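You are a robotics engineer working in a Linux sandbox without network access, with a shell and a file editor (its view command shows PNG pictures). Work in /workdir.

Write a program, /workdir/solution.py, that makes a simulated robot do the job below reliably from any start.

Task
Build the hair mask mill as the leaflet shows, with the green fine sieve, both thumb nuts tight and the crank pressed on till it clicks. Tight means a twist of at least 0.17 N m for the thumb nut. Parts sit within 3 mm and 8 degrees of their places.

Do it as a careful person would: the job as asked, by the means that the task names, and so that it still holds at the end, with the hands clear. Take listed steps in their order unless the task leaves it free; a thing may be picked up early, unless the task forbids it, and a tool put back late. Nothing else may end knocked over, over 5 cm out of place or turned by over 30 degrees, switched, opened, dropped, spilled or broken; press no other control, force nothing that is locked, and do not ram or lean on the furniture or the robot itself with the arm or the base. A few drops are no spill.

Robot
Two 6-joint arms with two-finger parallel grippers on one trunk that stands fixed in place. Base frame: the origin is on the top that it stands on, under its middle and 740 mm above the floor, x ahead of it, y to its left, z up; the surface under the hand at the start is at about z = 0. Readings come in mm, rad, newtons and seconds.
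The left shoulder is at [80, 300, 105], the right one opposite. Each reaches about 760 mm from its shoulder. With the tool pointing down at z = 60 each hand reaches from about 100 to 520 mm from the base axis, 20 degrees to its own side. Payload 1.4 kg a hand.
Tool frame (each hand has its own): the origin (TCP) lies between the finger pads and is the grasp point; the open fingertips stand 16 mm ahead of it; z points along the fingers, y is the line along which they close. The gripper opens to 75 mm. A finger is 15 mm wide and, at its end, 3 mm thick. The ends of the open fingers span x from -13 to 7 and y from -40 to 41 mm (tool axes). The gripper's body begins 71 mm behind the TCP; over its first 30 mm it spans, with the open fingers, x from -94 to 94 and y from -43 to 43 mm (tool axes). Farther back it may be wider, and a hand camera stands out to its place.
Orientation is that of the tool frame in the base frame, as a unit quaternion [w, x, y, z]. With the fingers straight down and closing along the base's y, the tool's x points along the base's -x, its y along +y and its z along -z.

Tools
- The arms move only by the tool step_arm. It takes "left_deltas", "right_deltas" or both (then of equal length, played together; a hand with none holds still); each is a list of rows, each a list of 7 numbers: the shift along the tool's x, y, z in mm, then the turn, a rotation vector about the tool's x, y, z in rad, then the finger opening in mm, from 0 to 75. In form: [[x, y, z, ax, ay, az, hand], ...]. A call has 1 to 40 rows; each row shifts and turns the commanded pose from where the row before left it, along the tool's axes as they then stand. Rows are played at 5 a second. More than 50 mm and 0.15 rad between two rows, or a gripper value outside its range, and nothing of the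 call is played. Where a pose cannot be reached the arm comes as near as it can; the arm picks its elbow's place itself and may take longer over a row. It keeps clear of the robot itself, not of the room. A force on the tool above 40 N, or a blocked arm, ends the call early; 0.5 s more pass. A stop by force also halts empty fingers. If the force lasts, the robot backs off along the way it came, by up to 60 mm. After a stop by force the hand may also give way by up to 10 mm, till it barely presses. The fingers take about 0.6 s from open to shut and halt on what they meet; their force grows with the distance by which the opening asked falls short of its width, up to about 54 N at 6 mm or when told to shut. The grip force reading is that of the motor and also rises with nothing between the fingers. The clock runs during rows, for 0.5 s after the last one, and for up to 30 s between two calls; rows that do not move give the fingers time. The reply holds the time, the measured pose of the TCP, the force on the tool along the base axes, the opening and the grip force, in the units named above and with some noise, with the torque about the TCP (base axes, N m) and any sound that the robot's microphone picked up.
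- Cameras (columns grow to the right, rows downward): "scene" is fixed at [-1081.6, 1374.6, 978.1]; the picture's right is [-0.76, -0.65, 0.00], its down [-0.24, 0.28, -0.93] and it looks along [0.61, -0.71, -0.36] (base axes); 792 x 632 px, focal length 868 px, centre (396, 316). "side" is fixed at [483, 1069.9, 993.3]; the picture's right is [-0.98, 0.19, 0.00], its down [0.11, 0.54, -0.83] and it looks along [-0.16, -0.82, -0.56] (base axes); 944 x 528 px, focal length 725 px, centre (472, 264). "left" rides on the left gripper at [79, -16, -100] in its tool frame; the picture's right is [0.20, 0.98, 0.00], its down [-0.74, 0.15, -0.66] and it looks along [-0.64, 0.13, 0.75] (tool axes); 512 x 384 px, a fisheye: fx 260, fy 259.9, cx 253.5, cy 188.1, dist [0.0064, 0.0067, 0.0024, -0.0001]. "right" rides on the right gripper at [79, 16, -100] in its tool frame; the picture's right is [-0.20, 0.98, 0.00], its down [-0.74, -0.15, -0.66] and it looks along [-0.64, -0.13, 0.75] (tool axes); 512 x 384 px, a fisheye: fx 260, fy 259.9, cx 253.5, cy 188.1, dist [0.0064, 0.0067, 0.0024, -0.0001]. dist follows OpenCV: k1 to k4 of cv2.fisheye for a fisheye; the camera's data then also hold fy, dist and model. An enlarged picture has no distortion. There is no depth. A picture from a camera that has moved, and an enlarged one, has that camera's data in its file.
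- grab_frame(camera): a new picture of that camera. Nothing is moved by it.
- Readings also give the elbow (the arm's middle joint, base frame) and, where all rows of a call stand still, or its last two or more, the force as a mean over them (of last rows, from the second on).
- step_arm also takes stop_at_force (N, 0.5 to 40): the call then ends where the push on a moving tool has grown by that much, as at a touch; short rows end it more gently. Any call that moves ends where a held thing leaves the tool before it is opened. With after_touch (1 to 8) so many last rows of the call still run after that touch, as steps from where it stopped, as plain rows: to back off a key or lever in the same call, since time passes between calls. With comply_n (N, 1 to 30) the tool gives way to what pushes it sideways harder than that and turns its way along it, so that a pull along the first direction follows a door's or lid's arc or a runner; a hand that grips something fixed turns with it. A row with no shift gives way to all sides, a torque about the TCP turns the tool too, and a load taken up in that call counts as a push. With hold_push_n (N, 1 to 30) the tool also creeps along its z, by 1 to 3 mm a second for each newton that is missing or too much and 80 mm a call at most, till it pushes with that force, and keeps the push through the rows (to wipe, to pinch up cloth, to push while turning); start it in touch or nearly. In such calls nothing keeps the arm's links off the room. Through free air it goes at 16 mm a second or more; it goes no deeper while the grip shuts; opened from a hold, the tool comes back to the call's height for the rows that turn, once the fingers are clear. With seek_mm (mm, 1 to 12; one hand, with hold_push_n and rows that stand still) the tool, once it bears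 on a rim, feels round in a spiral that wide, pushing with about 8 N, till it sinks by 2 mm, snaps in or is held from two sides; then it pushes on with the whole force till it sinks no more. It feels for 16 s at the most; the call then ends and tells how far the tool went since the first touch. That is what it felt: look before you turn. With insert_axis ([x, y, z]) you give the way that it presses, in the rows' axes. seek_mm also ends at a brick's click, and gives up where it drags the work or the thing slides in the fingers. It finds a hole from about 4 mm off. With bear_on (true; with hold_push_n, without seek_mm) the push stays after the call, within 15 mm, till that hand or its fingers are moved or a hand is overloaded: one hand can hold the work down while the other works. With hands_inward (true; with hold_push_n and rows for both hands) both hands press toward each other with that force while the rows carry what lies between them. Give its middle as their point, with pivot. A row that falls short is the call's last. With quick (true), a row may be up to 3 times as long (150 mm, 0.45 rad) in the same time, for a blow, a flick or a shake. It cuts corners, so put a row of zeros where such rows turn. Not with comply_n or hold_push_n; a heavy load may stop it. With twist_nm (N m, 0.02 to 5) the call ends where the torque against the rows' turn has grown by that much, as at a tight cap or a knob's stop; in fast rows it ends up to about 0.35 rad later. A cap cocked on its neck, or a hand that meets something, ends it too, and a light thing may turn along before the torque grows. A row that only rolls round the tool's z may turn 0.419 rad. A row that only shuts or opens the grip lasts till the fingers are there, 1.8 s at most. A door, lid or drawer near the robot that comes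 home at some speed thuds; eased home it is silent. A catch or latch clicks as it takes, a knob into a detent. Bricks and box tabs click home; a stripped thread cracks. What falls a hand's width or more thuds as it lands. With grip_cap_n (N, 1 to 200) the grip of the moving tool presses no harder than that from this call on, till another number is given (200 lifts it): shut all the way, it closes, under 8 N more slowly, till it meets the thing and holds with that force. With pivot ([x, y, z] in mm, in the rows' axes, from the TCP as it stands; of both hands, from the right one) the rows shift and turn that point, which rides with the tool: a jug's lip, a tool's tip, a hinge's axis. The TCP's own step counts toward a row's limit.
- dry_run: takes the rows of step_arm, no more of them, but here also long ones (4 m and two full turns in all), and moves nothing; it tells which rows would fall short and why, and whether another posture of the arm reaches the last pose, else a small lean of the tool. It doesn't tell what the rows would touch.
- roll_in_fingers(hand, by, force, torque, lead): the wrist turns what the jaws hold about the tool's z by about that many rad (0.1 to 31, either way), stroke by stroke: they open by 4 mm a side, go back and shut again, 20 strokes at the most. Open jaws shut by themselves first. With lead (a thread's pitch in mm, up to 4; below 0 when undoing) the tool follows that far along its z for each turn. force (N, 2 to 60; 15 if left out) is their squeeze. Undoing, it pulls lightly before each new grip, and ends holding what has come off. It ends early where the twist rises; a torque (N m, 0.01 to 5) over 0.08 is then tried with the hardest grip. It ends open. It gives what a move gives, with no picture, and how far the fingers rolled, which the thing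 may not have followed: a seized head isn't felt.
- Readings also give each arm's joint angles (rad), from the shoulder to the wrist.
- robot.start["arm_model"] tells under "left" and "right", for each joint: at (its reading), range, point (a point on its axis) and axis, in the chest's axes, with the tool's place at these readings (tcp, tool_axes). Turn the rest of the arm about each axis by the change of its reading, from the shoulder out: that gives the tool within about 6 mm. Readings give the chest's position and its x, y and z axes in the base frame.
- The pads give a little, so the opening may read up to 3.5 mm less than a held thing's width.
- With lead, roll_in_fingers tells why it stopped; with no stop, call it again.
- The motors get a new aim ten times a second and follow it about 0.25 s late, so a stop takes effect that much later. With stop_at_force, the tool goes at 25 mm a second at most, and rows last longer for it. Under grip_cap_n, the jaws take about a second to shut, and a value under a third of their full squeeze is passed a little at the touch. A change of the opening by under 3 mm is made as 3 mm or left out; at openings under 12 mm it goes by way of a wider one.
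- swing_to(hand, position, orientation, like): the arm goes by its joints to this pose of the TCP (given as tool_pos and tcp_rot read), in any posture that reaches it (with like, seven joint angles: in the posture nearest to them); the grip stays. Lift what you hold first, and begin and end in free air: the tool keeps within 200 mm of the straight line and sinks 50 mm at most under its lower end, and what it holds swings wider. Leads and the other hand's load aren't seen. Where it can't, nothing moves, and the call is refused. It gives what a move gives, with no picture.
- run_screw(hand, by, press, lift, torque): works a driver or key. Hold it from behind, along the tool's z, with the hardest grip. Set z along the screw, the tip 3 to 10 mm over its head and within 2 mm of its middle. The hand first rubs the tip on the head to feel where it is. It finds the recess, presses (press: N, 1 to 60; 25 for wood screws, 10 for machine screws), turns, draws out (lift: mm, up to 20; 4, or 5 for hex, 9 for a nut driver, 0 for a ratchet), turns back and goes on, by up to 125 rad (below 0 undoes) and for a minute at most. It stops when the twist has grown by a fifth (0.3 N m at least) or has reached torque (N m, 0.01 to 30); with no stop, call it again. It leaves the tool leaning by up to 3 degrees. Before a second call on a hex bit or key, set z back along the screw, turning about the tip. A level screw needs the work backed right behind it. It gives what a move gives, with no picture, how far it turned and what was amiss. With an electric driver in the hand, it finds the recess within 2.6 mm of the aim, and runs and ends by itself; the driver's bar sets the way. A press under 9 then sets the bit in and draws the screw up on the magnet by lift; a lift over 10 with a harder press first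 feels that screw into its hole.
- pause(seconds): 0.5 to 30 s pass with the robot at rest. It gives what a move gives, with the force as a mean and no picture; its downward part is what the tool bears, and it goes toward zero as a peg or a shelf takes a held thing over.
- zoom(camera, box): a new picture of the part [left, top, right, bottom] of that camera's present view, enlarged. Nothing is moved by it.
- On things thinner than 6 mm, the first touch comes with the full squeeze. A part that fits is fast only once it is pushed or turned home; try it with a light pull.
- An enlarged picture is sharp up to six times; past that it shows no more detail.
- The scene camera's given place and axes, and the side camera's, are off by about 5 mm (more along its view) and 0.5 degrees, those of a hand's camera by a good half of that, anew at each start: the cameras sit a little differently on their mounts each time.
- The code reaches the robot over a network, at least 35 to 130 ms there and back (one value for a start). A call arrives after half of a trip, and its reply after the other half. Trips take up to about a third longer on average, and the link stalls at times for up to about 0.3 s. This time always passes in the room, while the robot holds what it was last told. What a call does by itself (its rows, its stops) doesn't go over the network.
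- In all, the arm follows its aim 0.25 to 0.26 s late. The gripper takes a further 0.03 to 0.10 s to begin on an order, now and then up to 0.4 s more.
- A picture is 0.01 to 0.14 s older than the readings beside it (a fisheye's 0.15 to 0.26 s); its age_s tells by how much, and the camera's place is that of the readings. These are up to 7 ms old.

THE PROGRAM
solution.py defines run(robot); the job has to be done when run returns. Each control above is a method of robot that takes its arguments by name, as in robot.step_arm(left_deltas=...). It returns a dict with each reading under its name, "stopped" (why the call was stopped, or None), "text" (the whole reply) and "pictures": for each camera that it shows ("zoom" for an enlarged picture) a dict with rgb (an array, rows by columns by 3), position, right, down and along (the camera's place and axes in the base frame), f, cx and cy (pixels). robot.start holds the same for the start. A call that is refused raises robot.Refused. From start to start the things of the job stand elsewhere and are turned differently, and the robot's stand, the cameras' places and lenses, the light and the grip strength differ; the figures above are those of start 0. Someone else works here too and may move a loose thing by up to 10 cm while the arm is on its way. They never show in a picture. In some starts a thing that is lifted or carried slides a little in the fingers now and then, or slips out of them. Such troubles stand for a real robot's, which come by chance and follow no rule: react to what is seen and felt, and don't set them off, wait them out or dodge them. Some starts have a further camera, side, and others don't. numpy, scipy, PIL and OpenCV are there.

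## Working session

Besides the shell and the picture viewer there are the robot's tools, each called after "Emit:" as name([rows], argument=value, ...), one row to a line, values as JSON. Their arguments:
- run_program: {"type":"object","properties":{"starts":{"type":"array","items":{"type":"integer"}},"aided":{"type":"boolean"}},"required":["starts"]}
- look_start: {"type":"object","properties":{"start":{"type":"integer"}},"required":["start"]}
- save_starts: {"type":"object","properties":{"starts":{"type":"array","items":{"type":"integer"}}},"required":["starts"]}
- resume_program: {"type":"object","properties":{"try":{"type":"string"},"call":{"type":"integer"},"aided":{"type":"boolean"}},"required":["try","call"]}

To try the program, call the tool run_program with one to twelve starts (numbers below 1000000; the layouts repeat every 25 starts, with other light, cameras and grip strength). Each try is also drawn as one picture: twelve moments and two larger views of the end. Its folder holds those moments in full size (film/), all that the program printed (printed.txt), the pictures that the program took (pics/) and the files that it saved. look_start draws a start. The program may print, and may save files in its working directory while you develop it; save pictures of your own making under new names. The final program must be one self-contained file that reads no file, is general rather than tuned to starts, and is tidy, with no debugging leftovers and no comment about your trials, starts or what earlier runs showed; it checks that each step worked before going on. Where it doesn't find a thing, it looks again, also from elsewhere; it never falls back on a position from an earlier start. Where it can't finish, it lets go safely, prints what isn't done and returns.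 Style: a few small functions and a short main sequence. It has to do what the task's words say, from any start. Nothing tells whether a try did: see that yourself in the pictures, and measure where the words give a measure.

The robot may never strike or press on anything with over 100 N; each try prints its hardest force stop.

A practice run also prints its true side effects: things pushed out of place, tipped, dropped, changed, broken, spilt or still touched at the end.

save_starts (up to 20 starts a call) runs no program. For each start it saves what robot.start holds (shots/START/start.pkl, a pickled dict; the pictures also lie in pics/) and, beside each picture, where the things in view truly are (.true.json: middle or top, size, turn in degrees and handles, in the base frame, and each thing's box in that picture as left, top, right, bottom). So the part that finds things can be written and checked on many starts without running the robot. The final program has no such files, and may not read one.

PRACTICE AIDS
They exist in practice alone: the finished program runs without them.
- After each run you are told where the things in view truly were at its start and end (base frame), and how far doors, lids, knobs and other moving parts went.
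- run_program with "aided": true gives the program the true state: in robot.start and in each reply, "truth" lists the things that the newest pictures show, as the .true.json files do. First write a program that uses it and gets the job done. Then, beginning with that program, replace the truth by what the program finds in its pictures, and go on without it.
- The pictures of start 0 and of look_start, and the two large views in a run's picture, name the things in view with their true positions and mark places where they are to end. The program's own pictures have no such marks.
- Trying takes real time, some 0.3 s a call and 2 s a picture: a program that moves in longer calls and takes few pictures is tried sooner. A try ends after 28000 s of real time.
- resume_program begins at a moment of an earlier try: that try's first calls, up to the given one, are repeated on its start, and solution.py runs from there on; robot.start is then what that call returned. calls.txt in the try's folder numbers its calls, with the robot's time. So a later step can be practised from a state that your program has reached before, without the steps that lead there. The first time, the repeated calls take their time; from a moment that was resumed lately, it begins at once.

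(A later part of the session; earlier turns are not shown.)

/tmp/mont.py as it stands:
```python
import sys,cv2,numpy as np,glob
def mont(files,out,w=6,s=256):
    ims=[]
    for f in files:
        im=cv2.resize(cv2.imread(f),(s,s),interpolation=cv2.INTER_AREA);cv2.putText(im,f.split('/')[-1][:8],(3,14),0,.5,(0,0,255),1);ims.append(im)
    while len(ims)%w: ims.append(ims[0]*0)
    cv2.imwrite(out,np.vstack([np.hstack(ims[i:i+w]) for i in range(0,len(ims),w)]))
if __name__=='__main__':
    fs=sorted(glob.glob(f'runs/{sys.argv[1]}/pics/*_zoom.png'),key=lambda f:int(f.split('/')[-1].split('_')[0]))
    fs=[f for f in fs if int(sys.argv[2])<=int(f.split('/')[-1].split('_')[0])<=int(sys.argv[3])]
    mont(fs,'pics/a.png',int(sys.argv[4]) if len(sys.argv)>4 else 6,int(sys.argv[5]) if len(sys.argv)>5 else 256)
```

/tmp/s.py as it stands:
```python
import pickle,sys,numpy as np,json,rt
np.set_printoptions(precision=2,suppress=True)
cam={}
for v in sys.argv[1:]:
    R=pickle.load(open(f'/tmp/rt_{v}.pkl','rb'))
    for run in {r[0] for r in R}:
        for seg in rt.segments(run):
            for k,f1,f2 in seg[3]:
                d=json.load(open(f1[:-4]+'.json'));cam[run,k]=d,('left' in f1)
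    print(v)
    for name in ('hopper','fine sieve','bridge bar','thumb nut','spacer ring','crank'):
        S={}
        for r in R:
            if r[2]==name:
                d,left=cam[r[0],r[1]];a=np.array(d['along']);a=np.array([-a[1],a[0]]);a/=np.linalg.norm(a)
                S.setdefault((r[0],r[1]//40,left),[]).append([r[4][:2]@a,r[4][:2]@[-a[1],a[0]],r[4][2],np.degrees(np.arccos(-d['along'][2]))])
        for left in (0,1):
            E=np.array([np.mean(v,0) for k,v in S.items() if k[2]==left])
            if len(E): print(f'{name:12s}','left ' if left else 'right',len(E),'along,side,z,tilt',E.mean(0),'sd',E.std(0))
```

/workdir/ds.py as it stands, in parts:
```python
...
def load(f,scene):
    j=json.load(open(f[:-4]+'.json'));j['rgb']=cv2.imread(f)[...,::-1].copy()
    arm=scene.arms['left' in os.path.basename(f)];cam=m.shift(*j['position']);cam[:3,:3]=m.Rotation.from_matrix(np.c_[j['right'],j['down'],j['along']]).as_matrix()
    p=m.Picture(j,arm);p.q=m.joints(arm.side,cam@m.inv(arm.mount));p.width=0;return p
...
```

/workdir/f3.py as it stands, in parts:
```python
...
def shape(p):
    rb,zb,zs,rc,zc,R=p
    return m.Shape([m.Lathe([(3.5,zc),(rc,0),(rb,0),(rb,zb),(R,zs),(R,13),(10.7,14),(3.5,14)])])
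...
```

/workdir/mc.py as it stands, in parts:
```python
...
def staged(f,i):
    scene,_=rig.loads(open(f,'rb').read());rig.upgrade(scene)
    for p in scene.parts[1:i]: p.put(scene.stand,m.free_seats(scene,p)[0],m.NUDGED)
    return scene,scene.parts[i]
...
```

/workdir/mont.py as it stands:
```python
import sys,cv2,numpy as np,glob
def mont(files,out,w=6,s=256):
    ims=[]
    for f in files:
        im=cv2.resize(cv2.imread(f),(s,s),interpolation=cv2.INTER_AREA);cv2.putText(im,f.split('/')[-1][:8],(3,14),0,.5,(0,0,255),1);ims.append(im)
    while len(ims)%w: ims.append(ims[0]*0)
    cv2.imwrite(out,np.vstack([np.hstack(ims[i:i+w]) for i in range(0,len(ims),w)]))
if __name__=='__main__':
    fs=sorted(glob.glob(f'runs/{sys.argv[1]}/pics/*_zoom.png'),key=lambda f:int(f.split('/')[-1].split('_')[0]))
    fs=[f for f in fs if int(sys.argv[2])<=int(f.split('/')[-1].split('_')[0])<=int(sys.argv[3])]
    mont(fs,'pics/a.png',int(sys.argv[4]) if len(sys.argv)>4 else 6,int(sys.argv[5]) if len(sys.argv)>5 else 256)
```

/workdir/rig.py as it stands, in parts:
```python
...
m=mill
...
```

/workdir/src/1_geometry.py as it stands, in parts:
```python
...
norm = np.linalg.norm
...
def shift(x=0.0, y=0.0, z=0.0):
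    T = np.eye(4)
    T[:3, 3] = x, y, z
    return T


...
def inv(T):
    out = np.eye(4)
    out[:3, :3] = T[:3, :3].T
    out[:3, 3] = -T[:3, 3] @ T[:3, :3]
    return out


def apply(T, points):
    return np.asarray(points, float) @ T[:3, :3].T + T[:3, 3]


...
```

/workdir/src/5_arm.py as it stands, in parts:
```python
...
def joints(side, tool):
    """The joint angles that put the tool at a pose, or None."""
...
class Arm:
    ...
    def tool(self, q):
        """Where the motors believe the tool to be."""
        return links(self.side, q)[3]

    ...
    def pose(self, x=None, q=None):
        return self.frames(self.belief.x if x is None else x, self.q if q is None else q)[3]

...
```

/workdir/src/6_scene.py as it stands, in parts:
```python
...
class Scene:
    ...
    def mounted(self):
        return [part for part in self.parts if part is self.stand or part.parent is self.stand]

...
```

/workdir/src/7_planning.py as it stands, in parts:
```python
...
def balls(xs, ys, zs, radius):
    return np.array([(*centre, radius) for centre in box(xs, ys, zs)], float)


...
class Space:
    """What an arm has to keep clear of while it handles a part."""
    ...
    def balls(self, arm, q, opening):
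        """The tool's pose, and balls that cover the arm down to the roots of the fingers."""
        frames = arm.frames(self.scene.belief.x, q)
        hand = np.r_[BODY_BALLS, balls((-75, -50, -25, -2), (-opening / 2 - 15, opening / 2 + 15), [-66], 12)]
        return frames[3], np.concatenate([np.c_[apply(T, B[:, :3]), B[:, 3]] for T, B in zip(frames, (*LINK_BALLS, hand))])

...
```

```bash
cd /workdir; sed -n 1340,1805p solution.py
```

```text
def travel(scene, arm, goal, opening=None):
    """Go through free air to some joint angles, after the other arm has made room."""
    if goal is None:
        raise Trouble(f"the {arm.name} arm cannot reach that far")
    park(scene, scene.arms[arm is scene.arms[0]])
    arm.follow(Space(scene, arm).route(goal, max(arm.opening, opening or 0)), opening)


def admissible(scene, part, hold):
    """Whether the robot would let an arm come down to a hold and stir there without meeting itself."""
    arm, tool = hold.arm, hold.pose @ hold.grip.tool
    park(scene, scene.arms[arm is scene.arms[0]])
    top, q = (arm.reach(shift(z=z) @ tool) for z in (headroom(part, hold.pose, hold.grip), 0))
    stirs = q + 1.5 * DEG * np.r_[np.eye(6)[:4], -np.eye(6)[:4]]
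    return arm.allows([*(np.r_[a[0], PARKED[1:4], a[4:]] for a in (arm.q, q)), top, *stirs], hold.grip.opening)


def choose(scene, part):
    """The best plan for a part that the robot admits, or None."""
    for _ in range(40):
        holds = plan(scene, part)
        barred = [hold for hold in holds or () if not admissible(scene, part, hold)]
        if not barred:
            return holds
        scene.shunned += [(hold.arm, hold.pose @ hold.grip.tool, 10) for hold in barred]


def views(scene):
    return [(arm, view * [-arm.side, 1, 1, 1, -arm.side, -arm.side]) for arm in scene.arms for view in VIEWS]


def survey(scene):
    """Find all parts and map the room."""
    pictures = []
    for arm in scene.arms[::-1]:
        arm.follow([arm.q - .35 * SHOULDER, RAISED])
        scene.meet_fingers(arm.zoom([150, 110, 370, 260]))
    for arm in scene.arms:
        for view in (view for other, view in views(scene) if other is arm):
            arm.follow([view], 0)
            pictures.append(arm.picture())
        arm.follow([PARKED])
    scene.balance(pictures)
    for part in scene.parts:
        if scene.find(part, pictures, least=0):
            part.near = part.pose()[:3, 3]
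    scene.carve(pictures)


def lookouts(scene, place, count):
    """Roomy viewpoints that show a place on the table well, each from another side."""
    options, chosen = [], []
    for arm in scene.arms:
        space = Space(scene, arm)
        for view, swing, mirror in itertools.product(VIEWS, (-.8, -.4, 0, .4), (1, -1)):
            q = view * [-arm.side, 1, 1, 1, mirror, mirror] + [swing * arm.side, 0, 0, 0, 0, 0]
            camera = arm.camera(scene.belief.x, q)
            X = apply(inv(camera), place)
            if space.crowding(q, 0, 0, 25) < .3:
                remoteness = norm(X) * (1 + 4 * norm(unit(X) - unit(np.array([0, -.3, 1]))) ** 2)
                options.append((remoteness + 100 * (norm(arm.q - PARKED) < .1), unit(camera[:3, 3] - place), arm, q))
    for _ in options[:count]:
        chosen.append(min(options, key=lambda new: new[0] + sum(600 * np.exp(-norm(new[1] - old[1]) ** 2 / .15)
                                                                for old in chosen)))
    return [option[2:] for option in chosen]


def search(scene, part):
    """Look for a part round where it was, then all over the table. A part that is hard to find is looked at longer."""
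    pictures, counts = [], (2, 4, 7, 14, 21)[min(part.searches, 3):]
    part.searches += 1
    for arm, view in lookouts(scene, part.near, 7) + views(scene):
        travel(scene, arm, view, 0)
        pictures.append(arm.picture())
        if len(pictures) in counts and scene.find(part, pictures):
            return scene.carve(pictures)
    part.fallen = part is not scene.stand
    if not scene.find(part, pictures, least=0):
        raise Trouble(f"the {part.kind.name} was not found")
    scene.carve(pictures)


def look(arm, part, *more):
    """A plain picture, and one enlarged round a part and some more points."""
    return [arm.picture(), arm.picture(np.vstack([apply(part.pose(), part.shape.points), *more]))]


def spot(scene, arm, part):
    """Look closely at a part that is to be picked up, and give up if it is not where it was."""
    before, pictures = part.pose(), look(arm, part)
    if part.fallen or len(part.rests) > 1 or not scene.observe(part, pictures, jump=NUDGED):
        scene.find(part, pictures)
    if part.place is None or part.gap(part.pose(), before) > 15:
        raise Trouble(f"the {part.kind.name} is not where it was")


# ---------------------------------------------------------------- handling

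def gripping(part, hold, rise=0.):
    """The tool's pose for a hold on a part where it is now, or straight over it."""
    return shift(z=rise) @ part.twin(part.pose(), hold.pose) @ hold.grip.tool


def grasp(scene, part, hold):
    """Sink the open fingers round a part and shut them."""
    arm, grip = hold.arm, hold.grip
    arm.glide(gripping(part, hold))
    target = gripping(part, hold), [0, 0, FINGERTIP - 4], np.array([1, 1, 1, 25, 25, 25])
    arm.settle(*target, 1.5)
    if arm.miss(*target) > 10:
        raise Trouble(f"something keeps the hand from the {part.kind.name}")
    arm.grip(0, grip_cap_n=part.kind.squeeze)
    if not -4.5 < arm.width - grip.width < 2.5:
        raise Trouble(f"the fingers missed the {part.kind.name}")
    held, arm.sounds = inv(part.pose()) @ gripping(part, hold), []
    part.hand_over(arm, spread(.7, 2, .7, 2, 2, 2))
    scene.belief.insist(lambda x: inv(arm.pose(x)) @ part.pose(x) @ held, part.slots, spread(FREE, .3, FREE, .7, FREE, .7))


def pick(scene, part, hold):
    """Take a part from the table."""
    arm, rise = hold.arm, headroom(part, hold.pose, hold.grip)
    travel(scene, arm, arm.reach(gripping(part, hold, rise)), hold.grip.opening)
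    spot(scene, arm, part)
    arm.glide(gripping(part, hold, rise - 5), gripping(part, hold, 6))
    if not scene.observe(part, look(arm, part), jump=NUDGED):
        raise Trouble(f"the {part.kind.name} is no longer between the fingers")
    grasp(scene, part, hold)
    arm.rise(20)
    watch(scene, part, look(arm, part))
    draw_clear(scene, part)


def draw_clear(scene, part):
    """Draw a held part out sideways if it is under or right beside the mill."""
    mill = np.concatenate([apply(other.pose(), other.shape.points) for other in scene.mounted()])
    above, points = cKDTree(mill[mill[:, 2] > 30, :2]), apply(part.pose(), part.shape.points[::5])[:, :2]
    steps = [length * way for length in (0, 15, 30, 45, 60) for way in COMPASS]
    step = max(steps, key=lambda step: min(above.query(points + step)[0].min(), 18) - .1 * norm(step))
    if step.any():
        part.parent.glide(shift(*step) @ part.parent.pose())


def watch(scene, part, pictures):
    """See how a part sits in the fingers."""
    if part.parent.width < EMPTY:
        raise Trouble(f"the {part.kind.name} has slipped out of the fingers")
    scene.belief.loosen(part.own, spread(.15, .05, .15, .1, .4, .1))
    scene.observe(part, pictures, jump=SLID) or scene.observe(part, pictures, jump=3 * SLID)


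def watch_stand(scene, pictures):
    """See where the stand is, by itself and by what is on it."""
    if not scene.observe_mill(scene.mounted(), pictures):
        scene.find(scene.stand, pictures)
        raise Trouble("the stand is not where it was")


def reconsider(scene):
    """Allow for the parts on the stand having settled a little differently since they were last seen."""
    for part in scene.mounted()[1:]:
        spin = 3 if part.kind.folds in (0, 3) else .6
        scene.belief.fade(part.own, .7, spread(.8, .8, .4 + .2 * part.kind.proud, .6, .6, spin))


def carrying(part, pose):
    """The tool's pose that brings a held part to a pose."""
    return pose @ inv(part.pose()) @ part.parent.pose()


def let_go(part, hold, parent, sigmas):
    """Open the fingers and rise clear of the part."""
    arm = hold.arm
    arm.grip(hold.grip.opening)
    part.hand_over(parent, sigmas)
    arm.rise(headroom(part, hold.pose, hold.grip))


def set_down(scene, part, hold):
    """Put a held part on the table."""
    arm = hold.arm
    pose = matching(part, hold.pose, hold)
    travel(scene, arm, arm.reach(carrying(part, shift(z=25) @ pose)))
    watch(scene, part, look(arm, part))
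    arm.glide(carrying(part, shift(z=-2) @ pose))
    let_go(part, hold, None, NUDGED)
    part.put(None, shift(*(part.pose() - hold.pose)[:2, 3]) @ hold.rest, ON_TABLE)
    part.near = part.pose()[:3, 3]


def matching(part, pose, hold):
    """Of the poses that look the same as a pose, the one that has the tool as planned."""
    return part.twin(pose, hold.pose @ hold.grip.tool @ inv(hold.arm.pose()) @ part.pose())


def line_up(scene, part, hold, mouth, guide, tolerance, probe):
    """Bring a held part just over a mouth, so that the shoulder alone can sink it in. Gives that way down."""
    arm, stand = hold.arm, scene.stand
    for attempt in range(6):
        pictures = look(arm, part, apply(over_seat(scene, part, hold, mouth), part.shape.points))
        watch(scene, part, pictures)
        watch_stand(scene, pictures)
        pose = over_seat(scene, part, hold, mouth)
        if guide is not stand:
            axis = guide.pose()
            pose[:2, 3] = apply(axis, [0, 0, pose[2, 3] - axis[2, 3]])[:2]
        q, nose = arm.reach(carrying(part, shift(*probe) @ pose)), (inv(arm.pose()) @ part.pose())[:3, 3]
        if q is None:
            raise Trouble(f"the {part.kind.name} cannot be brought to its seat")
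        down = SHOULDER / norm(pose[:2, 3] - arm.frames(scene.belief.x, q)[0, :2, 3])
        goal = arm.pose(None, q - HOVER * down)
        weights = np.array([1, 1, .3, 12, 12, {0: 5, 2: 50}.get(part.kind.folds, 15)])
        if arm.miss(goal, nose, weights) < tolerance * (1.3 + .15 * attempt):
            break
        if arm.miss(goal, nose, weights) > 3:
            arm.glide(goal)
        arm.settle(goal, nose, weights, tolerance)
    return down


def over_seat(scene, part, hold, rise):
    """A held part's pose at a height over its seat."""
    return matching(part, scene.stand.pose() @ shift(z=rise) @ hold.seat, hold)


def height(scene, part, seat):
    """How far a part is above its seat."""
    return (inv(scene.stand.pose() @ seat) @ part.pose())[2, 3]


def thread(scene, part, hold, mouth, guide, tolerance):
    """Lower a held part through a mouth; where it catches on the rim, lift it and try anew, then a little aside."""
    arm, depth = hold.arm, min(mouth - part.kind.proud + 1, 8)
    for probe in PROBES:
        down = line_up(scene, part, hold, mouth, guide, tolerance, probe)
        goal = arm.q + down * (height(scene, part, hold.seat) - mouth + depth)
        arm.follow([goal], speed=.02, learn=False)
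        if (goal - arm.q) @ SHOULDER > .3 * DEG:
            arm.nudge((goal - arm.q) * SHOULDER)
        pictures = look(arm, part)
        watch(scene, part, pictures)
        watch_stand(scene, pictures)
        if height(scene, part, hold.seat) < mouth - 2.5:
            return
        arm.follow([arm.q - down * (HOVER + 2)], learn=False)
    raise Trouble(f"the {part.kind.name} does not go on")


def fit_on(scene, part, hold):
    """Bring a held part over the stand and in through its mouths."""
    arm, entry = hold.arm, max(part.kind.mouths[0][0], 125 - hold.seat[2, 3]) + 15
    travel(scene, arm, arm.reach(carrying(part, over_seat(scene, part, hold, entry))))
    reconsider(scene)
    pictures = look(arm, part, apply(scene.stand.pose(), box((-POST_X, POST_X), [0], [STUD_TOP])))
    watch(scene, part, pictures)
    watch_stand(scene, pictures)
    for mouth, name, tolerance in part.kind.mouths:
        arm.glide(carrying(part, over_seat(scene, part, hold, mouth + HOVER + 2)))
        thread(scene, part, hold, mouth, next(other for other in scene.parts if other.kind.name == name), tolerance)


def lower_home(scene, part, hold):
    """Lower a part that is on its guide the rest of the way, and let it go."""
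    arm = hold.arm

    def left():
        return height(scene, part, hold.seat) - part.kind.proud

    if left() > 1:
        pose = over_seat(scene, part, hold, 0)
        pose[:3, 3] = part.pose()[:3, 3] - [0, 0, left() + 1]
        arm.glide(carrying(part, pose), speed=.03, learn=False)
    if part.kind.snaps:
        return press_home(scene, part, hold)
    if left() > 4:
        arm.press(6)
    if left() > 4:
        raise Trouble(f"the {part.kind.name} does not go down")
    let_go(part, hold, scene.stand, NUDGED)
    if not seated(scene, arm, part, hold.seat):
        raise Trouble(f"the {part.kind.name} does not sit on its seat")


def press_home(scene, part, hold):
    """Press a held part on, harder and harder, until it clicks, and let it go."""
    for force in (7, 13, 18, 23, 28, 32):
        hold.arm.press(force)
        if any("snap" in sound or "click" in sound for sound in hold.arm.sounds):
            let_go(part, hold, scene.stand, NUDGED)
            if not seated(scene, hold.arm, part, hold.seat):
                print(f"The {part.kind.name} has clicked, but was not seen to sit straight.")
            return
    hold.arm.relax()
    raise Trouble(f"the {part.kind.name} does not click")


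def seated(scene, arm, part, seat):
    """Look whether a part sits on its seat, or as far above it as it goes by itself."""
    proud = part.kind.proud
    place = part.twin(shift(z=proud) @ seat, inv(scene.stand.pose()) @ part.pose())
    part.put(scene.stand, place, spread(1.1, 1.1, .3 + .2 * proud, .6, .6, 3))
    scene.belief.loosen(scene.stand.own, spread(.7, .7, 0, 0, 0, .5))
    pictures = look(arm, part)
    scene.observe_mill([other for other in scene.mounted() if other is not part], pictures)
    seen = scene.observe(part, pictures, jump=SLID, doubt=.12, least=part.kind.faintest)
    off = untwist(inv(part.twin(scene.stand.pose() @ place, part.pose())) @ part.pose())
    return seen and off[2] < 2 and norm(off[3:]) < (7 + proud) * DEG


def stroke(arm, path, firm):
    """Turn a nut along a path; with a firm grip, feel its twist as it goes. Tells whether it is tight."""
    drag = max(-arm.torque, DRAG)
    arm.grip(0, grip_cap_n=48 if firm else 22)
    if abs(arm.width - THUMB_NUT.grips[0].width) > 2:
        raise Trouble("the fingers missed the thumb nut")
    felt, leg = 0, 2 if firm else len(path)
    for k in range(1, len(path), leg):
        arm.follow(path[k:k + leg], ease=.05 if firm else .1, learn=False)
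        felt += firm * np.searchsorted(TIGHT, arm.torque - drag)
        if felt > 1:
            break
    arm.grip(NUT_OPENING)
    return felt > 1


def tighten(scene, nut, seat, hold, headings):
    """Run a nut down its stud, stroke by stroke, until it sits on the bar and resists a firm twist."""
    arm, drop = hold.arm, PITCH * np.ptp(headings) / (2 * np.pi)

    def tool(heading, rise=0.):
        return shift(*nut.pose()[:3, 3]) @ shift(z=rise) @ turn("z", heading) @ hold.grip.tool

    def measure():
        scene.belief.loosen(nut.own, spread(.05, .05, .2, .1, .1, 0))
        watch_stand(scene, look(arm, nut))
        return height(scene, nut, seat)

    travel(scene, arm, arm.reach(tool(headings[0], 26)), NUT_OPENING)
    left = min(measure(), nut.kind.proud)
    arm.glide(tool(headings[0], 20), tool(headings[0]))
    for count in range(int(2 * nut.kind.proud / drop)):
        seen = measure()
        arm.settle(tool(headings[0]), [0, 0, FINGERTIP - 4], np.array([1, 1, .7, 10, 10, 2]), 1.5)
        path = [arm.reading(tool(a, z - .3)) for a, z in zip(headings, np.linspace(0, -drop, len(headings)))]
        if stroke(arm, path, left - count * drop < drop + .3 and seen < drop + 1.3):
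            return
        nut.place = shift(z=-np.clip(seen, 0, drop)) @ nut.place
        arm.follow([arm.reading(tool(a)) for a in headings[::-1]], ease=.04)
    raise Trouble("the thumb nut does not get tight")


# ---------------------------------------------------------------- the job

def retry(step, *arguments):
    """Carry out a step, up to three times."""
    for left in (2, 1, 0):
        try:
            return step(*arguments)
        except Trouble as trouble:
            if not left:
                raise
            print(f"Trying again: {trouble}.")


def recover(scene, part, first, second):
    """After a mishap, get the part back to where it was picked, or note that it is lost, and free the hand."""
    arm = first.arm
    if part.parent is scene.stand and not part.kind.snaps:
        with contextlib.suppress(Trouble):
            grasp(scene, part, second)
    if part.parent is arm:
        arm.grip(0)
    if part.parent is arm and arm.width > EMPTY:
        arm.rise(45)
        return set_down(scene, part, first)
    last = part.parent and part.pose()
    with contextlib.suppress(Trouble):
        arm.grip(first.grip.opening)
        arm.rise(45)
    if part.parent and not dropped_home(scene, part, second, last):
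        part.near, part.fallen, part.parent, part.place = last[:3, 3] * [1, 1, 0], True, None, None


def dropped_home(scene, part, hold, last):
    """Whether a part that left the fingers right over its seat has fallen onto it."""
    if part.kind.snaps:
        return part.parent is scene.stand
    over = hold.seat is not None and scene.stand.place is not None and norm((last - hold.pose)[:2, 3]) < 20
    return over and seated(scene, hold.arm, part, hold.seat)


def move(scene, part, first, second):
    """Pick a part and put it on a seat or on the table. Tells whether it sits on a seat."""
    hold = first
    try:
        pick(scene, part, first)
        hold = second
        if second.seat is None:
            set_down(scene, part, second)
        else:
            fit_on(scene, part, second)
            lower_home(scene, part, second)
    except Trouble as trouble:
        print(f"Trying again: {trouble}.")
        if hold.arm.width > EMPTY or part.parent is None:
            scene.shunned.append((hold.arm, hold.pose @ hold.grip.tool, 8))
        retry(recover, scene, part, first, second)
    return part.parent is scene.stand


def mount(scene, part):
    """Bring a part to a seat on the stand, if need be by way of other places on the table. Gives the seat."""
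    for _ in range(12):
        for thing in (scene.stand, part):
            if thing.place is None:
                retry(search, scene, thing)
        holds = choose(scene, part)
        if holds is None:
            part.refuted.append(part.centre(part.pose()))
            part.place = None
        elif move(scene, part, *holds):
            return holds[1].seat
    raise Trouble(f"the {part.kind.name} could not be fitted")


def fasten(scene, nut, seat):
    """Tighten a nut; after a mishap the hand comes off it again."""
    if scene.stand.place is None:
        search(scene, scene.stand)
    hold, headings = longest_stroke(scene, nut)
    try:
        tighten(scene, nut, seat, hold, headings)
    finally:
        hold.arm.grip(NUT_OPENING)
        hold.arm.rise(26)


def withdraw(scene, arm):
    """Put down what a hand still holds, and park it."""
    for part in scene.known():
        if part.parent is arm:
            with contextlib.suppress(Trouble):
                arm.glide(shift(z=-apply(part.pose(), part.shape.points)[:, 2].min()) @ arm.pose(), stop_at_force=15)
            arm.grip(arm.width + 15)
            part.hand_over(None, NUDGED)
            arm.rise(60)
    park(scene, arm)


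def run(robot):
    scene = Scene(robot)
    todo = scene.parts[1:]
    try:
        retry(survey, scene)
        while todo:
            seat = mount(scene, todo[0])
            if todo[0].kind is THUMB_NUT:
                retry(fasten, scene, todo[0], seat)
            todo.pop(0)
    except (Trouble, robot.Refused) as trouble:
        print(f"Stopped: {trouble}.")
    for arm in scene.arms:
        with contextlib.suppress(Trouble):
            retry(withdraw, scene, arm)
    print(f"Not done: {', '.join(part.kind.name for part in todo)}." if todo else "The mill is built.")
```

```bash
cd /workdir; cat runs/055_start837/printed.txt | head -80; sed -n 270,345p runs/055_start837/calls.txt | cut -c1-260
```

```text
Trying again: the bridge bar is not where it was.
Trying again: the stand is not where it was.
Trying again: the stand is not where it was.
Trying again: the stand is not where it was.
Trying again: the stand is not where it was.
Trying again: the stand is not where it was.
Trying again: the stand is not where it was.
Trying again: the stand is not where it was.
Trying again: the stand is not where it was.
Trying again: the stand is not where it was.
Trying again: the stand is not where it was.
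Stopped: the bridge bar could not be fitted.
Not done: bridge bar, thumb nut, thumb nut, spacer ring, crank.
270 379.1 s step_arm
271 380.1 s step_arm
272 382.2 s step_arm
273 383.3 s dry_run
274 387.6 s step_arm
275 388.4 s swing_to
276 388.5 s dry_run
277 388.5 s dry_run
278 388.8 s dry_run
279 395.4 s step_arm
280 395.4 s grab_frame
281 395.5 s zoom
282 397.1 s step_arm
283 397.2 s grab_frame
284 397.2 s zoom
285 398.5 s step_arm
286 399.6 s step_arm
287 400.4 s swing_to
288 401.6 s step_arm
289 402.7 s step_arm
290 403.5 s step_arm
291 405.1 s step_arm
292 406.6 s step_arm
293 406.7 s grab_frame
294 406.8 s zoom
295 408.6 s dry_run
296 416.5 s step_arm
297 417.3 s swing_to
298 417.3 s grab_frame
299 417.4 s zoom
300 419.0 s step_arm
301 419.8 s step_arm
302 420.9 s step_arm
303 422.5 s step_arm
304 423.2 s dry_run
305 429.1 s step_arm
306 429.2 s dry_run
307 429.2 s dry_run
308 429.5 s dry_run
309 435.2 s step_arm
310 435.3 s grab_frame
311 435.4 s zoom
312 437.2 s step_arm
313 437.3 s grab_frame
314 437.3 s zoom
315 439.0 s step_arm
316 440.2 s step_arm
317 441.4 s step_arm
318 442.1 s step_arm
319 443.7 s step_arm
320 445.5 s step_arm
321 446.2 s swing_to
322 446.3 s grab_frame
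323 446.3 s zoom
324 447.1 s dry_run
325 451.3 s step_arm
326 451.3 s grab_frame
327 451.4 s zoom
328 456.7 s step_arm
329 457.6 s step_arm
330 460.2 s step_arm
331 460.7 s dry_run
332 464.1 s step_arm
333 464.9 s swing_to
334 464.9 s grab_frame
335 465.0 s zoom
336 467.0 s step_arm
337 467.8 s step_arm
338 468.9 s step_arm
339 470.7 s step_arm
340 471.3 s dry_run
341 477.1 s step_arm
342 477.8 s swing_to
343 477.9 s dry_run
344 477.9 s dry_run
345 478.2 s dry_run
```

```bash
cd /workdir; ls runs/055_start837/pics | grep png | awk -F_ '$1>=250 && $1<=375' | tr '\n' ' '; echo; ls runs/055_start837/film; cat mz.py; cat mc.py | head -80; cat rp.py | head -60
```

```text
255_left.png 256_zoom.png 258_left.png 259_zoom.png 268_left.png 269_zoom.png 273_left.png 274_zoom.png 276_left.png 277_zoom.png 282_left.png 283_zoom.png 286_left.png 287_zoom.png 293_left.png 294_zoom.png 299_left.png 300_zoom.png 312_right.png 313_zoom.png 315_right.png 316_zoom.png 326_right.png 327_zoom.png 331_right.png 332_zoom.png 344_left.png 345_zoom.png 347_left.png 348_zoom.png 356_left.png 357_zoom.png 360_left.png 361_zoom.png 369_left.png 370_zoom.png 
00_0s.png
01_28s.png
02_78s.png
03_133s.png
04_173s.png
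05_218s.png
06_303s.png
07_382s.png
08_483s.png
09_601s.png
10_834s.png
11_953s.png
"""montage of a run's pictures: mz.py RUN first last [zoom|plain|all] [step]"""
import sys,glob,cv2,numpy as np,os
run,a,b=sys.argv[1],int(sys.argv[2]),int(sys.argv[3]);kind=sys.argv[4] if len(sys.argv)>4 else 'zoom';st=int(sys.argv[5]) if len(sys.argv)>5 else 1
fs=sorted((int(os.path.basename(f).split('_')[0]),f) for f in glob.glob(f'runs/{run}*/pics/*.png'))
fs=[(n,f) for n,f in fs if a<=n<=b and (kind=='all' or ('zoom' in f)==(kind=='zoom'))][::st][:30]
S=300 if len(fs)>12 else 400;cols=6 if len(fs)>12 else 4
ims=[]
for n,f in fs:
    im=cv2.imread(f);k=S/max(im.shape[:2]);im=cv2.resize(im,None,fx=k,fy=k,interpolation=cv2.INTER_AREA);im=np.pad(im,((0,S-im.shape[0]),(0,S-im.shape[1]),(0,0)))
    cv2.putText(im,os.path.basename(f)[:-4],(3,16),0,.55,(0,255,255),2);ims.append(im)
ims+=[0*ims[0]]*(-len(ims)%cols)
cv2.imwrite('pics/a.png',np.vstack([np.hstack(ims[i:i+cols]) for i in range(0,len(ims),cols)]))
"""mc.py k n parts rests count: how often the planner has no grip for a part that lies near its first place"""
import rig,glob,sys,time,numpy as np,collections
from rig import m
class Fake: n=0;truth=None
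rig.R=Fake()
def staged(f,i):
    scene,_=rig.loads(open(f,'rb').read());rig.upgrade(scene)
    for p in scene.parts[1:i]: p.put(scene.stand,m.free_seats(scene,p)[0],m.NUDGED)
    return scene,scene.parts[i]
def place(scene,part,xy,yaw,rest):
    part.put(None,m.shift(*xy)@m.turn('z',yaw)@m.shift(*-m.apply(rest,part.shape.middle)[:2])@rest,m.ON_TABLE)
if __name__=='__main__':
  fs=sorted(glob.glob('runs/049*/ck/*mount1.pkl')+glob.glob('runs/051*/ck/*mount1.pkl'))[int(sys.argv[1])::int(sys.argv[2])]
  N=collections.Counter();B=collections.Counter();T=collections.Counter()
  for f in fs:
    for i in eval(sys.argv[3]):
        scene,part=staged(f,i);part.fallen=True;home=part.centre(part.pose())[:2];rnd=np.random.default_rng(i*1000+int(f[14:17]))
        room0,free0=scene.room,scene.free.copy();sp=m.Space(scene,scene.arms[0],part)
        rests=part.rests[:1] if sys.argv[4]=='up' else part.rests[1:]
        for c in range(int(sys.argv[5]) if rests else 0):
            scene.room=room0
            for _ in range(200):
                r=rnd.integers(len(rests));place(scene,part,home+rnd.normal(size=2)*40,rnd.uniform(0,6.28),rests[r]);X=m.apply(part.pose(),part.shape.points[::5])
                if sp.tree.query(X)[0].min()>3 and scene.clearance(X).min()>-3 and not m.STAND.holds(m.apply(m.inv(scene.stand.pose()),X)).any(): break
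            scene.free=free0.copy();scene.carve([]);t=time.process_time();ok=m.plan(scene,part);N[i]+=1;B[i]+=not ok;T[i]=max(T[i],time.process_time()-t)
            if not ok:
                room=scene.room;scene.room=room*0+99;ok2=m.plan(scene,part);P=part.pose()
                print('NONE',f[5:17],part.kind.name,r,part.centre(P).round(),round(np.degrees(np.arctan2(P[1,0],P[0,0]))),'gap %.0f room %.0f'%(sp.tree.query(X)[0].min(),m.map_coordinates(room0,(X-m.CELLS[0,0,0]).T/10,order=1).min()),'without room:',bool(ok2),flush=True)
  print({m.KIT[i].name+str(i):(B[i],N[i],round(T[i])) for i in N})
from rig import *
import rig
from mont import grid
class Fake: n=0;truth=None
rig.R=Fake()
def rd(run): return glob.glob('/workdir/runs/'+run+'*')[0]
def ck(run,name): return loads(open(sorted(glob.glob(rd(run)+'/ck/'+name+'*'))[0],'rb').read())
def pic(run,name,arm):
    f=glob.glob(rd(run)+'/pics/'+name+'*.png')[0];d=json.load(open(f[:-4]+'.json'));d['rgb']=cv2.imread(f)[...,::-1].copy()
    C=m.shift(*d['position']);C[:3,:3]=m.Rotation.from_matrix(np.c_[d['right'],d['down'],d['along']]).as_matrix()
    arm.q=m.joints(arm.side,C@m.inv(arm.mount));return m.Picture(d,arm)
def merits(sc,part,p,T,span=.3,sc_=1):
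    E=m.visible_edges(part.shape,T,sc.screens(p,part));E=E[p.shows(m.apply(T,E[:,:3]))];o=m.Outline(p,E,T,1.5);me,miss,_=o.match(T,span);me2,miss2,_=o.match(T,1.5)
    im=(255*(p.rgb[...,::-1]/255.)**.6).astype(np.uint8);im=cv2.resize(im,None,fx=sc_,fy=sc_)
    for u,n,a,b in zip(o.pixels,o.normals,me,miss2):
        cv2.line(im,tuple(((u+.5)*sc_).round().astype(int)),tuple(((u+.5+n*b)*sc_).round().astype(int)),(255,0,0),1)
        cv2.circle(im,tuple(((u+.5)*sc_).round().astype(int)),2,(0,int(255*a),int(255*(1-a))),-1)
    return im,me.mean()
```

View /workdir/runs/055_start837/film.png

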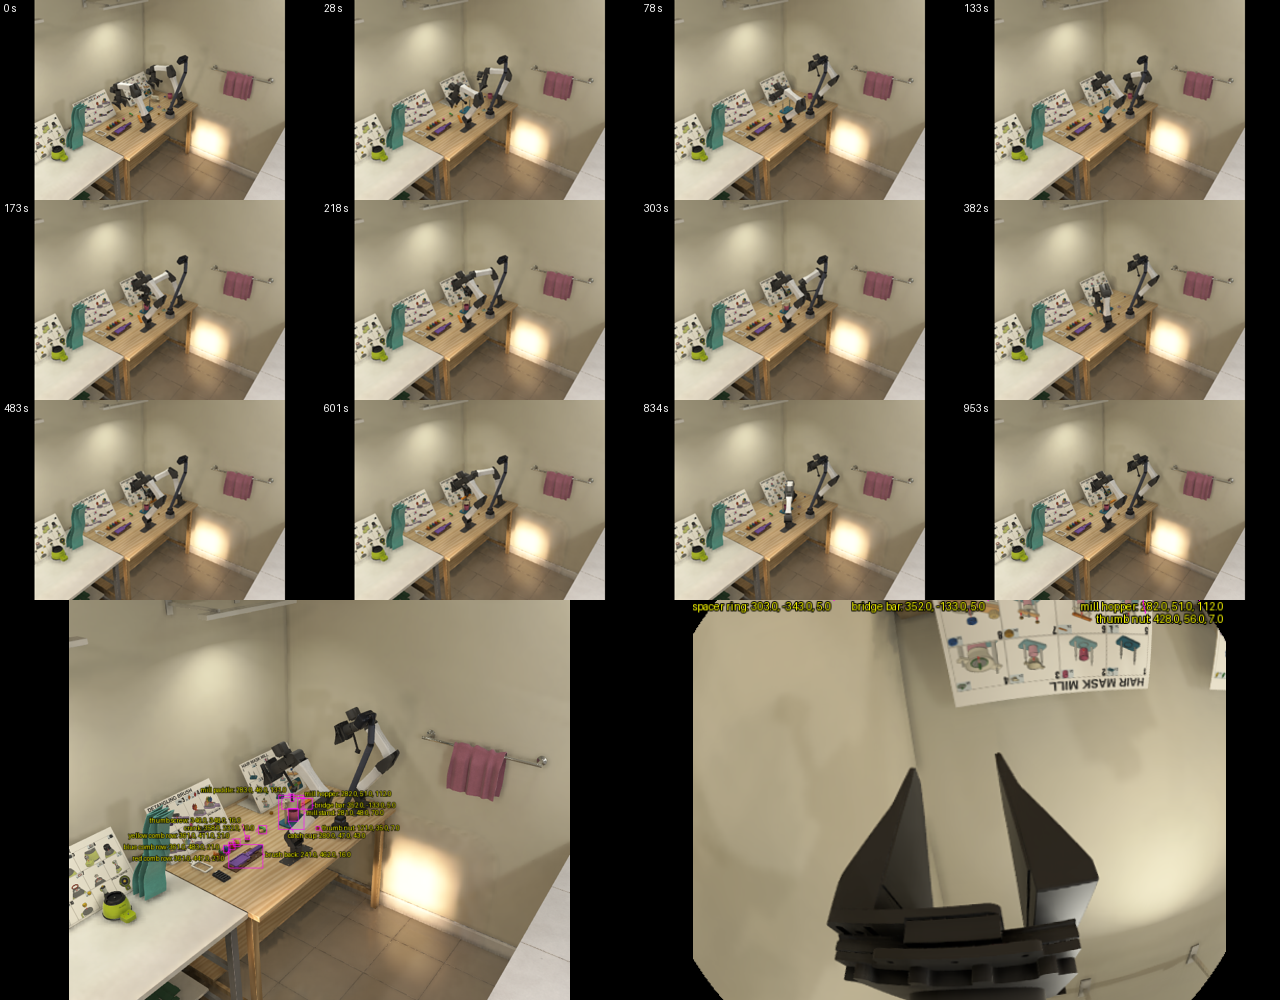

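```bash
cd /workdir; ./r mz.py 055_start837 280 362 plain; cat runs/055_start837/pics/312_right.json; echo; cat runs/055_start837/pics/315_right.json; echo; cat runs/055_start837/pics/326_right.json; echo; cat runs/055_start837/pics/331_right.json; sed -n 232,272p runs/055_start837/calls.txt | tr '\n' ';'
```

```text
{"position": [156.9, 238.8, 167.2], "right": [0.7281, 0.682, -0.068], "down": [0.6398, -0.6408, 0.4243], "along": [0.2459, -0.3524, -0.903], "f": 260.0, "cx": 253.5, "cy": 188.1, "fy": 259.9, "dist": [0.0064, 0.0067, 0.0024, -0.0001], "model": "fisheye", "age_s": 0.201}
{"position": [159.4, 233.2, 142.2], "right": [0.7296, 0.6762, -0.1019], "down": [0.644, -0.6295, 0.4346], "along": [0.2298, -0.3827, -0.8949], "f": 260.0, "cx": 253.5, "cy": 188.1, "fy": 259.9, "dist": [0.0064, 0.0067, 0.0024, -0.0001], "model": "fisheye", "age_s": 0.203}
{"position": [160.6, 231.4, 151.0], "right": [0.7261, 0.6784, -0.1118], "down": [0.6505, -0.6252, 0.4312], "along": [0.2227, -0.3858, -0.8953], "f": 260.0, "cx": 253.5, "cy": 188.1, "fy": 259.9, "dist": [0.0064, 0.0067, 0.0024, -0.0001], "model": "fisheye", "age_s": 0.203}
{"position": [339.6, -192.6, 160.7], "right": [-0.9762, 0.2167, -0.0066], "down": [0.194, 0.8867, 0.4198], "along": [0.0969, 0.4085, -0.9076], "f": 260.0, "cx": 253.5, "cy": 188.1, "fy": 259.9, "dist": [0.0064, 0.0067, 0.0024, -0.0001], "model": "fisheye", "age_s": 0.205}232 336.4 s step_arm;233 337.5 s step_arm;234 338.7 s step_arm;235 339.5 s step_arm;236 341.0 s step_arm;237 342.8 s step_arm;238 342.9 s grab_frame;239 342.9 s zoom;240 343.8 s dry_run;241 348.2 s step_arm;242 348.9 s swing_to;243 349.0 s grab_frame;244 349.0 s zoom;245 351.9 s step_arm;246 351.9 s grab_frame;247 352.0 s zoom;248 354.7 s step_arm;249 355.8 s step_arm;250 357.0 s step_arm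;251 358.2 s step_arm;252 358.2 s grab_frame;253 358.3 s zoom;254 361.1 s step_arm;255 361.1 s grab_frame;256 361.2 s zoom;257 365.1 s step_arm;258 365.8 s step_arm;259 367.0 s step_arm;260 369.8 s step_arm;261 370.5 s swing_to;262 370.6 s grab_frame;263 370.6 s zoom;264 372.6 s dry_run;265 372.6 s dry_run;266 373.3 s dry_run;267 377.5 s step_arm;268 377.6 s grab_frame;269 377.6 s zoom;270 379.1 s step_arm;271 380.1 s step_arm;272 382.2 s step_arm;
```

View /workdir/pics/a.png

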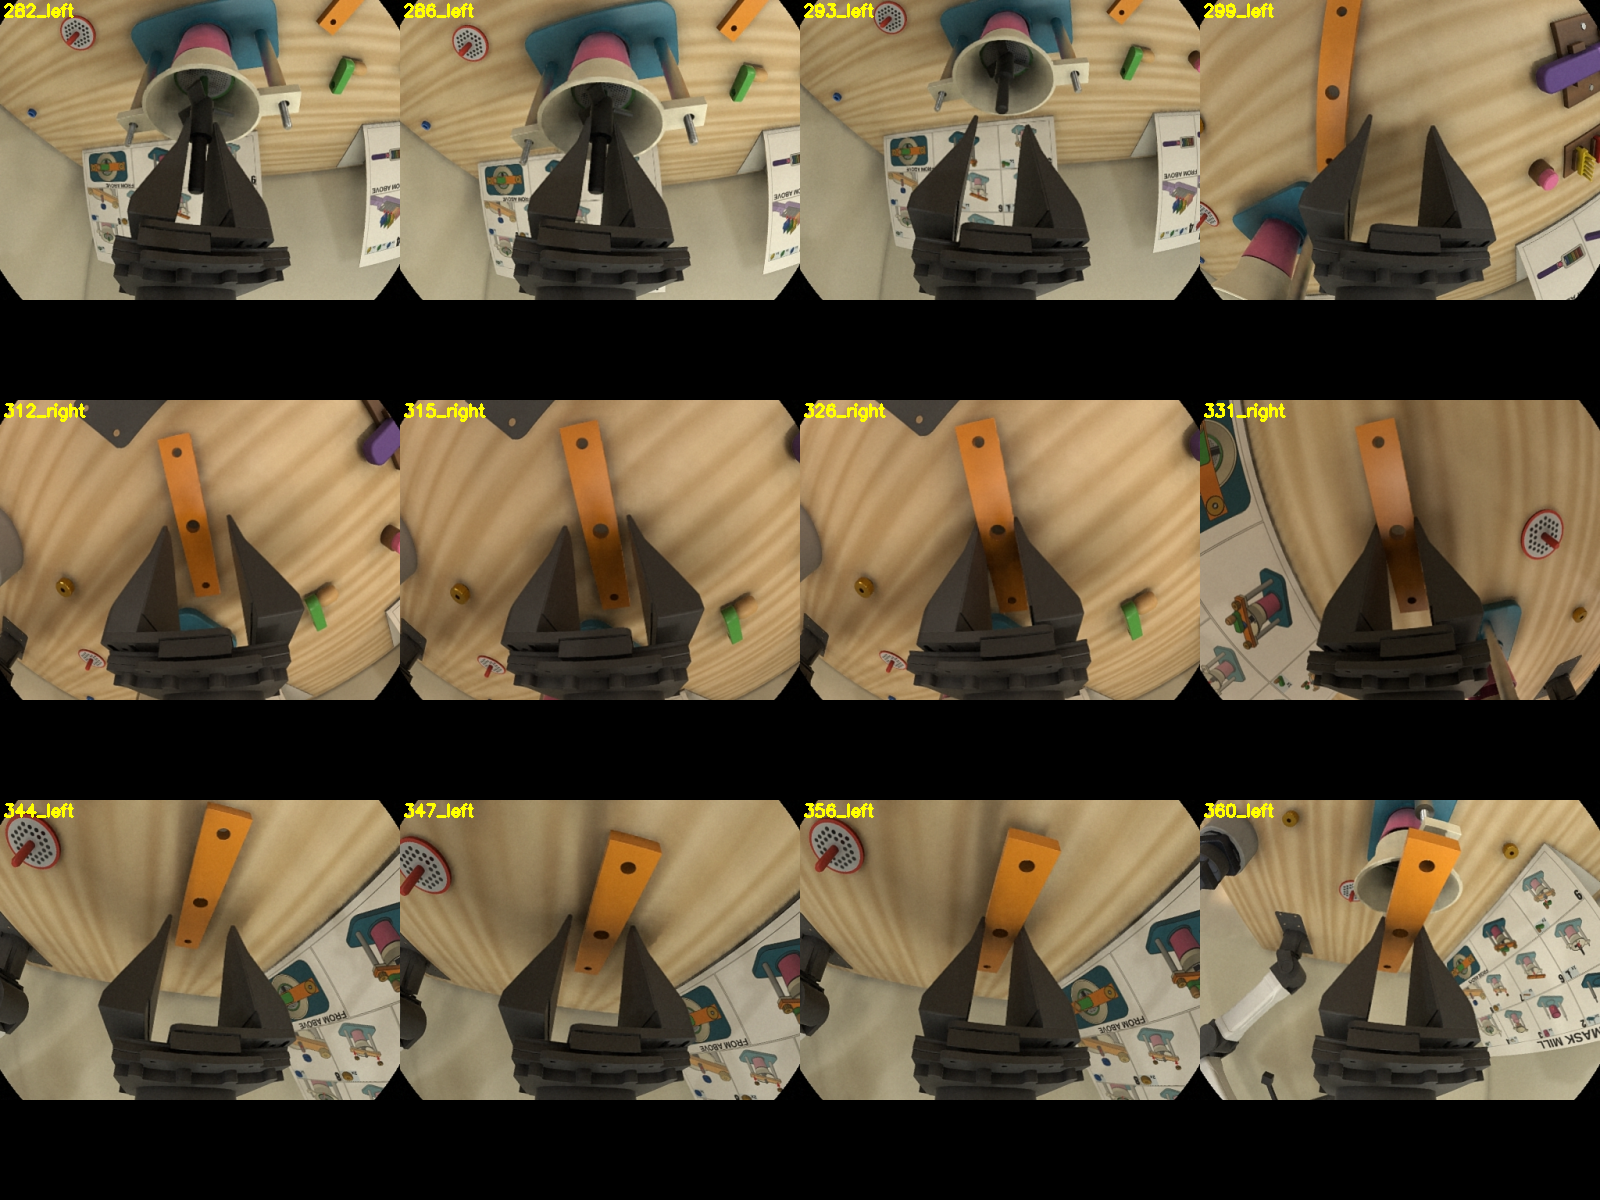

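```bash
cd /workdir; cat > q1.py <<'EOF'
import rig,glob,json,numpy as np,mc
from rig import m
np.set_printoptions(precision=1,suppress=True,linewidth=160)
f=sorted(glob.glob('runs/051_start612/ck/*mount1.pkl'))[0]
scene,part=mc.staged(f,5)
print('stand',scene.stand.pose()[:3,3],np.degrees(np.arctan2(scene.stand.pose()[1,0],scene.stand.pose()[0,0])))
mill=np.concatenate([m.apply(o.pose(),o.shape.points) for o in scene.mounted()])
names=['upper']*3+['fore']*5+['wrist']*5+['body']*(len(m.BODY_BALLS))+['root']*8
for n in (299,312,315,326,331,344,347,356,360):
    g=glob.glob(f'runs/055_start837/pics/{n}_*.json')[0];d=json.load(open(g))
    arm=scene.arms['left' in g]
    C=m.shift(*d['position']);C[:3,:3]=m.Rotation.from_matrix(np.c_[d['right'],d['down'],d['along']]).as_matrix()
    q=m.joints(arm.side,C@m.inv(arm.mount))
    sp=m.Space(scene,arm,part);tool,B=sp.balls(arm,q,42)
    D=np.linalg.norm(mill[None]-B[:,None,:3],axis=2);c=D.min(1)-B[:,3];k=c.argmin()
    print(n,arm.name,np.degrees(q),tool[:3,3],'clear %.0f'%c[k],names[k],k,B[k],mill[D[k].argmin()])
EOF
./r q1.py; ls runs/055_start837/film
```

```text
stand [276.6  49.9   0.1] -89.42369473799168
299 left [-28.5   5.8 123.3  63.3   0.9  11. ] [219.6 231.5  36.4] clear 10 body 13 [275.8 141.4  97.9  14. ] [275.9 121.8 112.1]
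312 right [ 66.   53.6  48.1  75.6  16.1 102.2] [175.1 203.   47.2] clear 7 body 14 [248.6 134.5 108.1  14. ] [264.9 121.7 113.1]
315 right [ 65.5  53.4  53.7  72.3  16.2 101.9] [175.9 193.2  23. ] clear 10 body 14 [250.  126.5  85.   14. ] [270.2 113.6  85.4]
326 right [ 65.3  53.4  51.9  74.8  16.6 101.4] [176.1 191.   31.6] clear 8 body 14 [251.1 124.8  93.3  14. ] [270.2 113.6  93.4]
331 right [ 38.9  31.9  87.2  73.4 -10.3 -49. ] [ 349.3 -138.4   42.3] clear 16 body 16 [311.7 -38.3 102.6  14. ] [288.3 -22.1 113. ]
344 left [-56.5  53.5  43.9  61.9 -12.5  34.7] [ 348.  -138.    45.3] clear 19 body 33 [332.1 -12.  116.9  19. ] [307.1  16.8 120.1]
347 left [-56.3  53.6  48.7  58.6 -12.2  34.7] [ 346.8 -132.5   22.1] clear 23 body 33 [331.6  -8.4  97.2  19. ] [305.1  17.9 115.6]
356 left [-56.2  52.8  45.6  61.7 -12.4  34.3] [ 347.1 -132.4   42.6] clear 15 body 33 [330.6  -7.5 116.   19. ] [307.1  16.8 120.1]
360 left [-47.7   6.8  82.2  73.5 -14.1  42.4] [276.1  54.5 185. ] clear 92 root 44 [311.5  74.9 248.1  12. ] [279.6  51.2 152.1]
00_0s.png
01_28s.png
02_78s.png
03_133s.png
04_173s.png
05_218s.png
06_303s.png
07_382s.png
08_483s.png
09_601s.png
10_834s.png
11_953s.png
```

```bash
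cd /workdir; ./r - <<'EOF'
import cv2,numpy as np
ims=[]
for n in ('07_382s','08_483s'):
    im=cv2.imread(f'runs/055_start837/film/{n}.png');print(im.shape)
    h,w=im.shape[:2];c=im[int(.3*h):int(.7*h),int(.3*w):int(.62*w)];ims.append(cv2.resize(c,None,fx=3,fy=3,interpolation=cv2.INTER_CUBIC))
cv2.imwrite('pics/b.png',np.hstack(ims))
EOF
cat r
```

```text
(400, 640, 3)
(400, 640, 3)
#!/bin/bash
cd /workdir; OMP_NUM_THREADS=1 PYTHONPATH=/workdir:$PYTHONPATH exec python "$@"
```

```bash
cd /workdir; cat ed.py; ls src bak | tr '\n' ' '; cat rig.py | head -30; diff -r src bak/c18 && echo src_is_c18; ls runs/049*/ck/*mount1.pkl runs/051*/ck/*mount1.pkl | wc -l; nproc
```

```text
def sub(f,a,b):
    s=open(f).read(); assert s.count(a)==1,(f,a,s.count(a)); open(f,'w').write(s.replace(a,b))
def between(f,a,b,new):
    s=open(f).read(); i=s.index(a); j=s.index(b,i) if b else len(s); open(f,'w').write(s[:i]+new+s[j:])
G,S,C,F,A,SC,P,K,M=['src/%s.py'%n for n in ('1_geometry','2_shapes','3_camera','4_filter','5_arm','6_scene','7_planning','8_skills','9_main')]
bak: c10 c11 c12 c13 c14 c15 c16 c17 c18 c6 c7 c8 c9 exp_band.py exp_drop.py exp_last.py exp_movestand.py sol_a.py sol_b.py sol_c.py sol_d.py src_1721 src_ctx5_start stub.py  src: 1_geometry.py 2_shapes.py 3_camera.py 4_filter.py 5_arm.py 6_scene.py 7_planning.py 8_skills.py 9_main.py """dev rig: loads src into module mill, logs, checkpoints"""
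import sys,types,pickle,json,time,os,traceback,io,glob
sys.path.insert(0,'/workdir')
import numpy as np,cv2,dev
np.set_printoptions(precision=2,suppress=True,linewidth=220)
mill=types.ModuleType('mill');sys.modules['mill']=mill;dev.load(mill.__dict__)
m=mill
NAMES={'stand':'mill stand','cup':'catch cup','hopper':'mill hopper','paddle':'mill paddle'}
SEEN={}
class Tap:
    def __init__(s,robot,n=0):
        s._r=robot;s.start=robot.start;s.Refused=robot.Refused;s.n=n;s.truth=robot.start.get('truth');s.last=robot.start;s.t=0;s.pics=0
    def __getattr__(s,k):
        f=getattr(s._r,k)
        def g(**kw):
            if k=='step_arm' and LAST.get('drop'):
                key=[a for a in kw if a.endswith('_deltas')][0];n=min(LAST.pop('drop'),len(kw[key])-1);w=s.last[key[:-7]+'_gripper_width']
                rows=[list(x) for x in kw[key][:n+1]]
                for x in rows[n-1:]: x[6]=min(75,w+12)
                f(**{key:rows});r=dict(f(**{key:[[0]*7]*4}));r['stopped']='DROPPED';s.n+=2;say('DROP at row',n)
            else: r=f(**kw);s.n+=1
            if r.get('truth'): s.truth=r['truth'];SEEN.update({t['name']:(t['centre'],t['yaw']) for t in s.truth})
            if 't' in r: s.t=r['t'];s.last=r
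            s.pics+=k in('zoom','grab_frame')
            odd=[l[:200] for l in r['text'].split('\n') if not l.startswith(('left_','right_','chest','t:','truth','left joints','right joints'))]
            odd=[l for l in odd if not l.startswith(('every row','stops so far','head pan'))]
            if odd and (k not in('zoom','grab_frame') or CFG.get('all')): say('!!',k,odd,[key for key in r if not key.startswith(('left','right','chest')) and key not in('t','text','stopped','pictures','truth')])
            return r
        return g
R=None;LOG=None;DEPTH=[0]
src_is_c18
22
2
```

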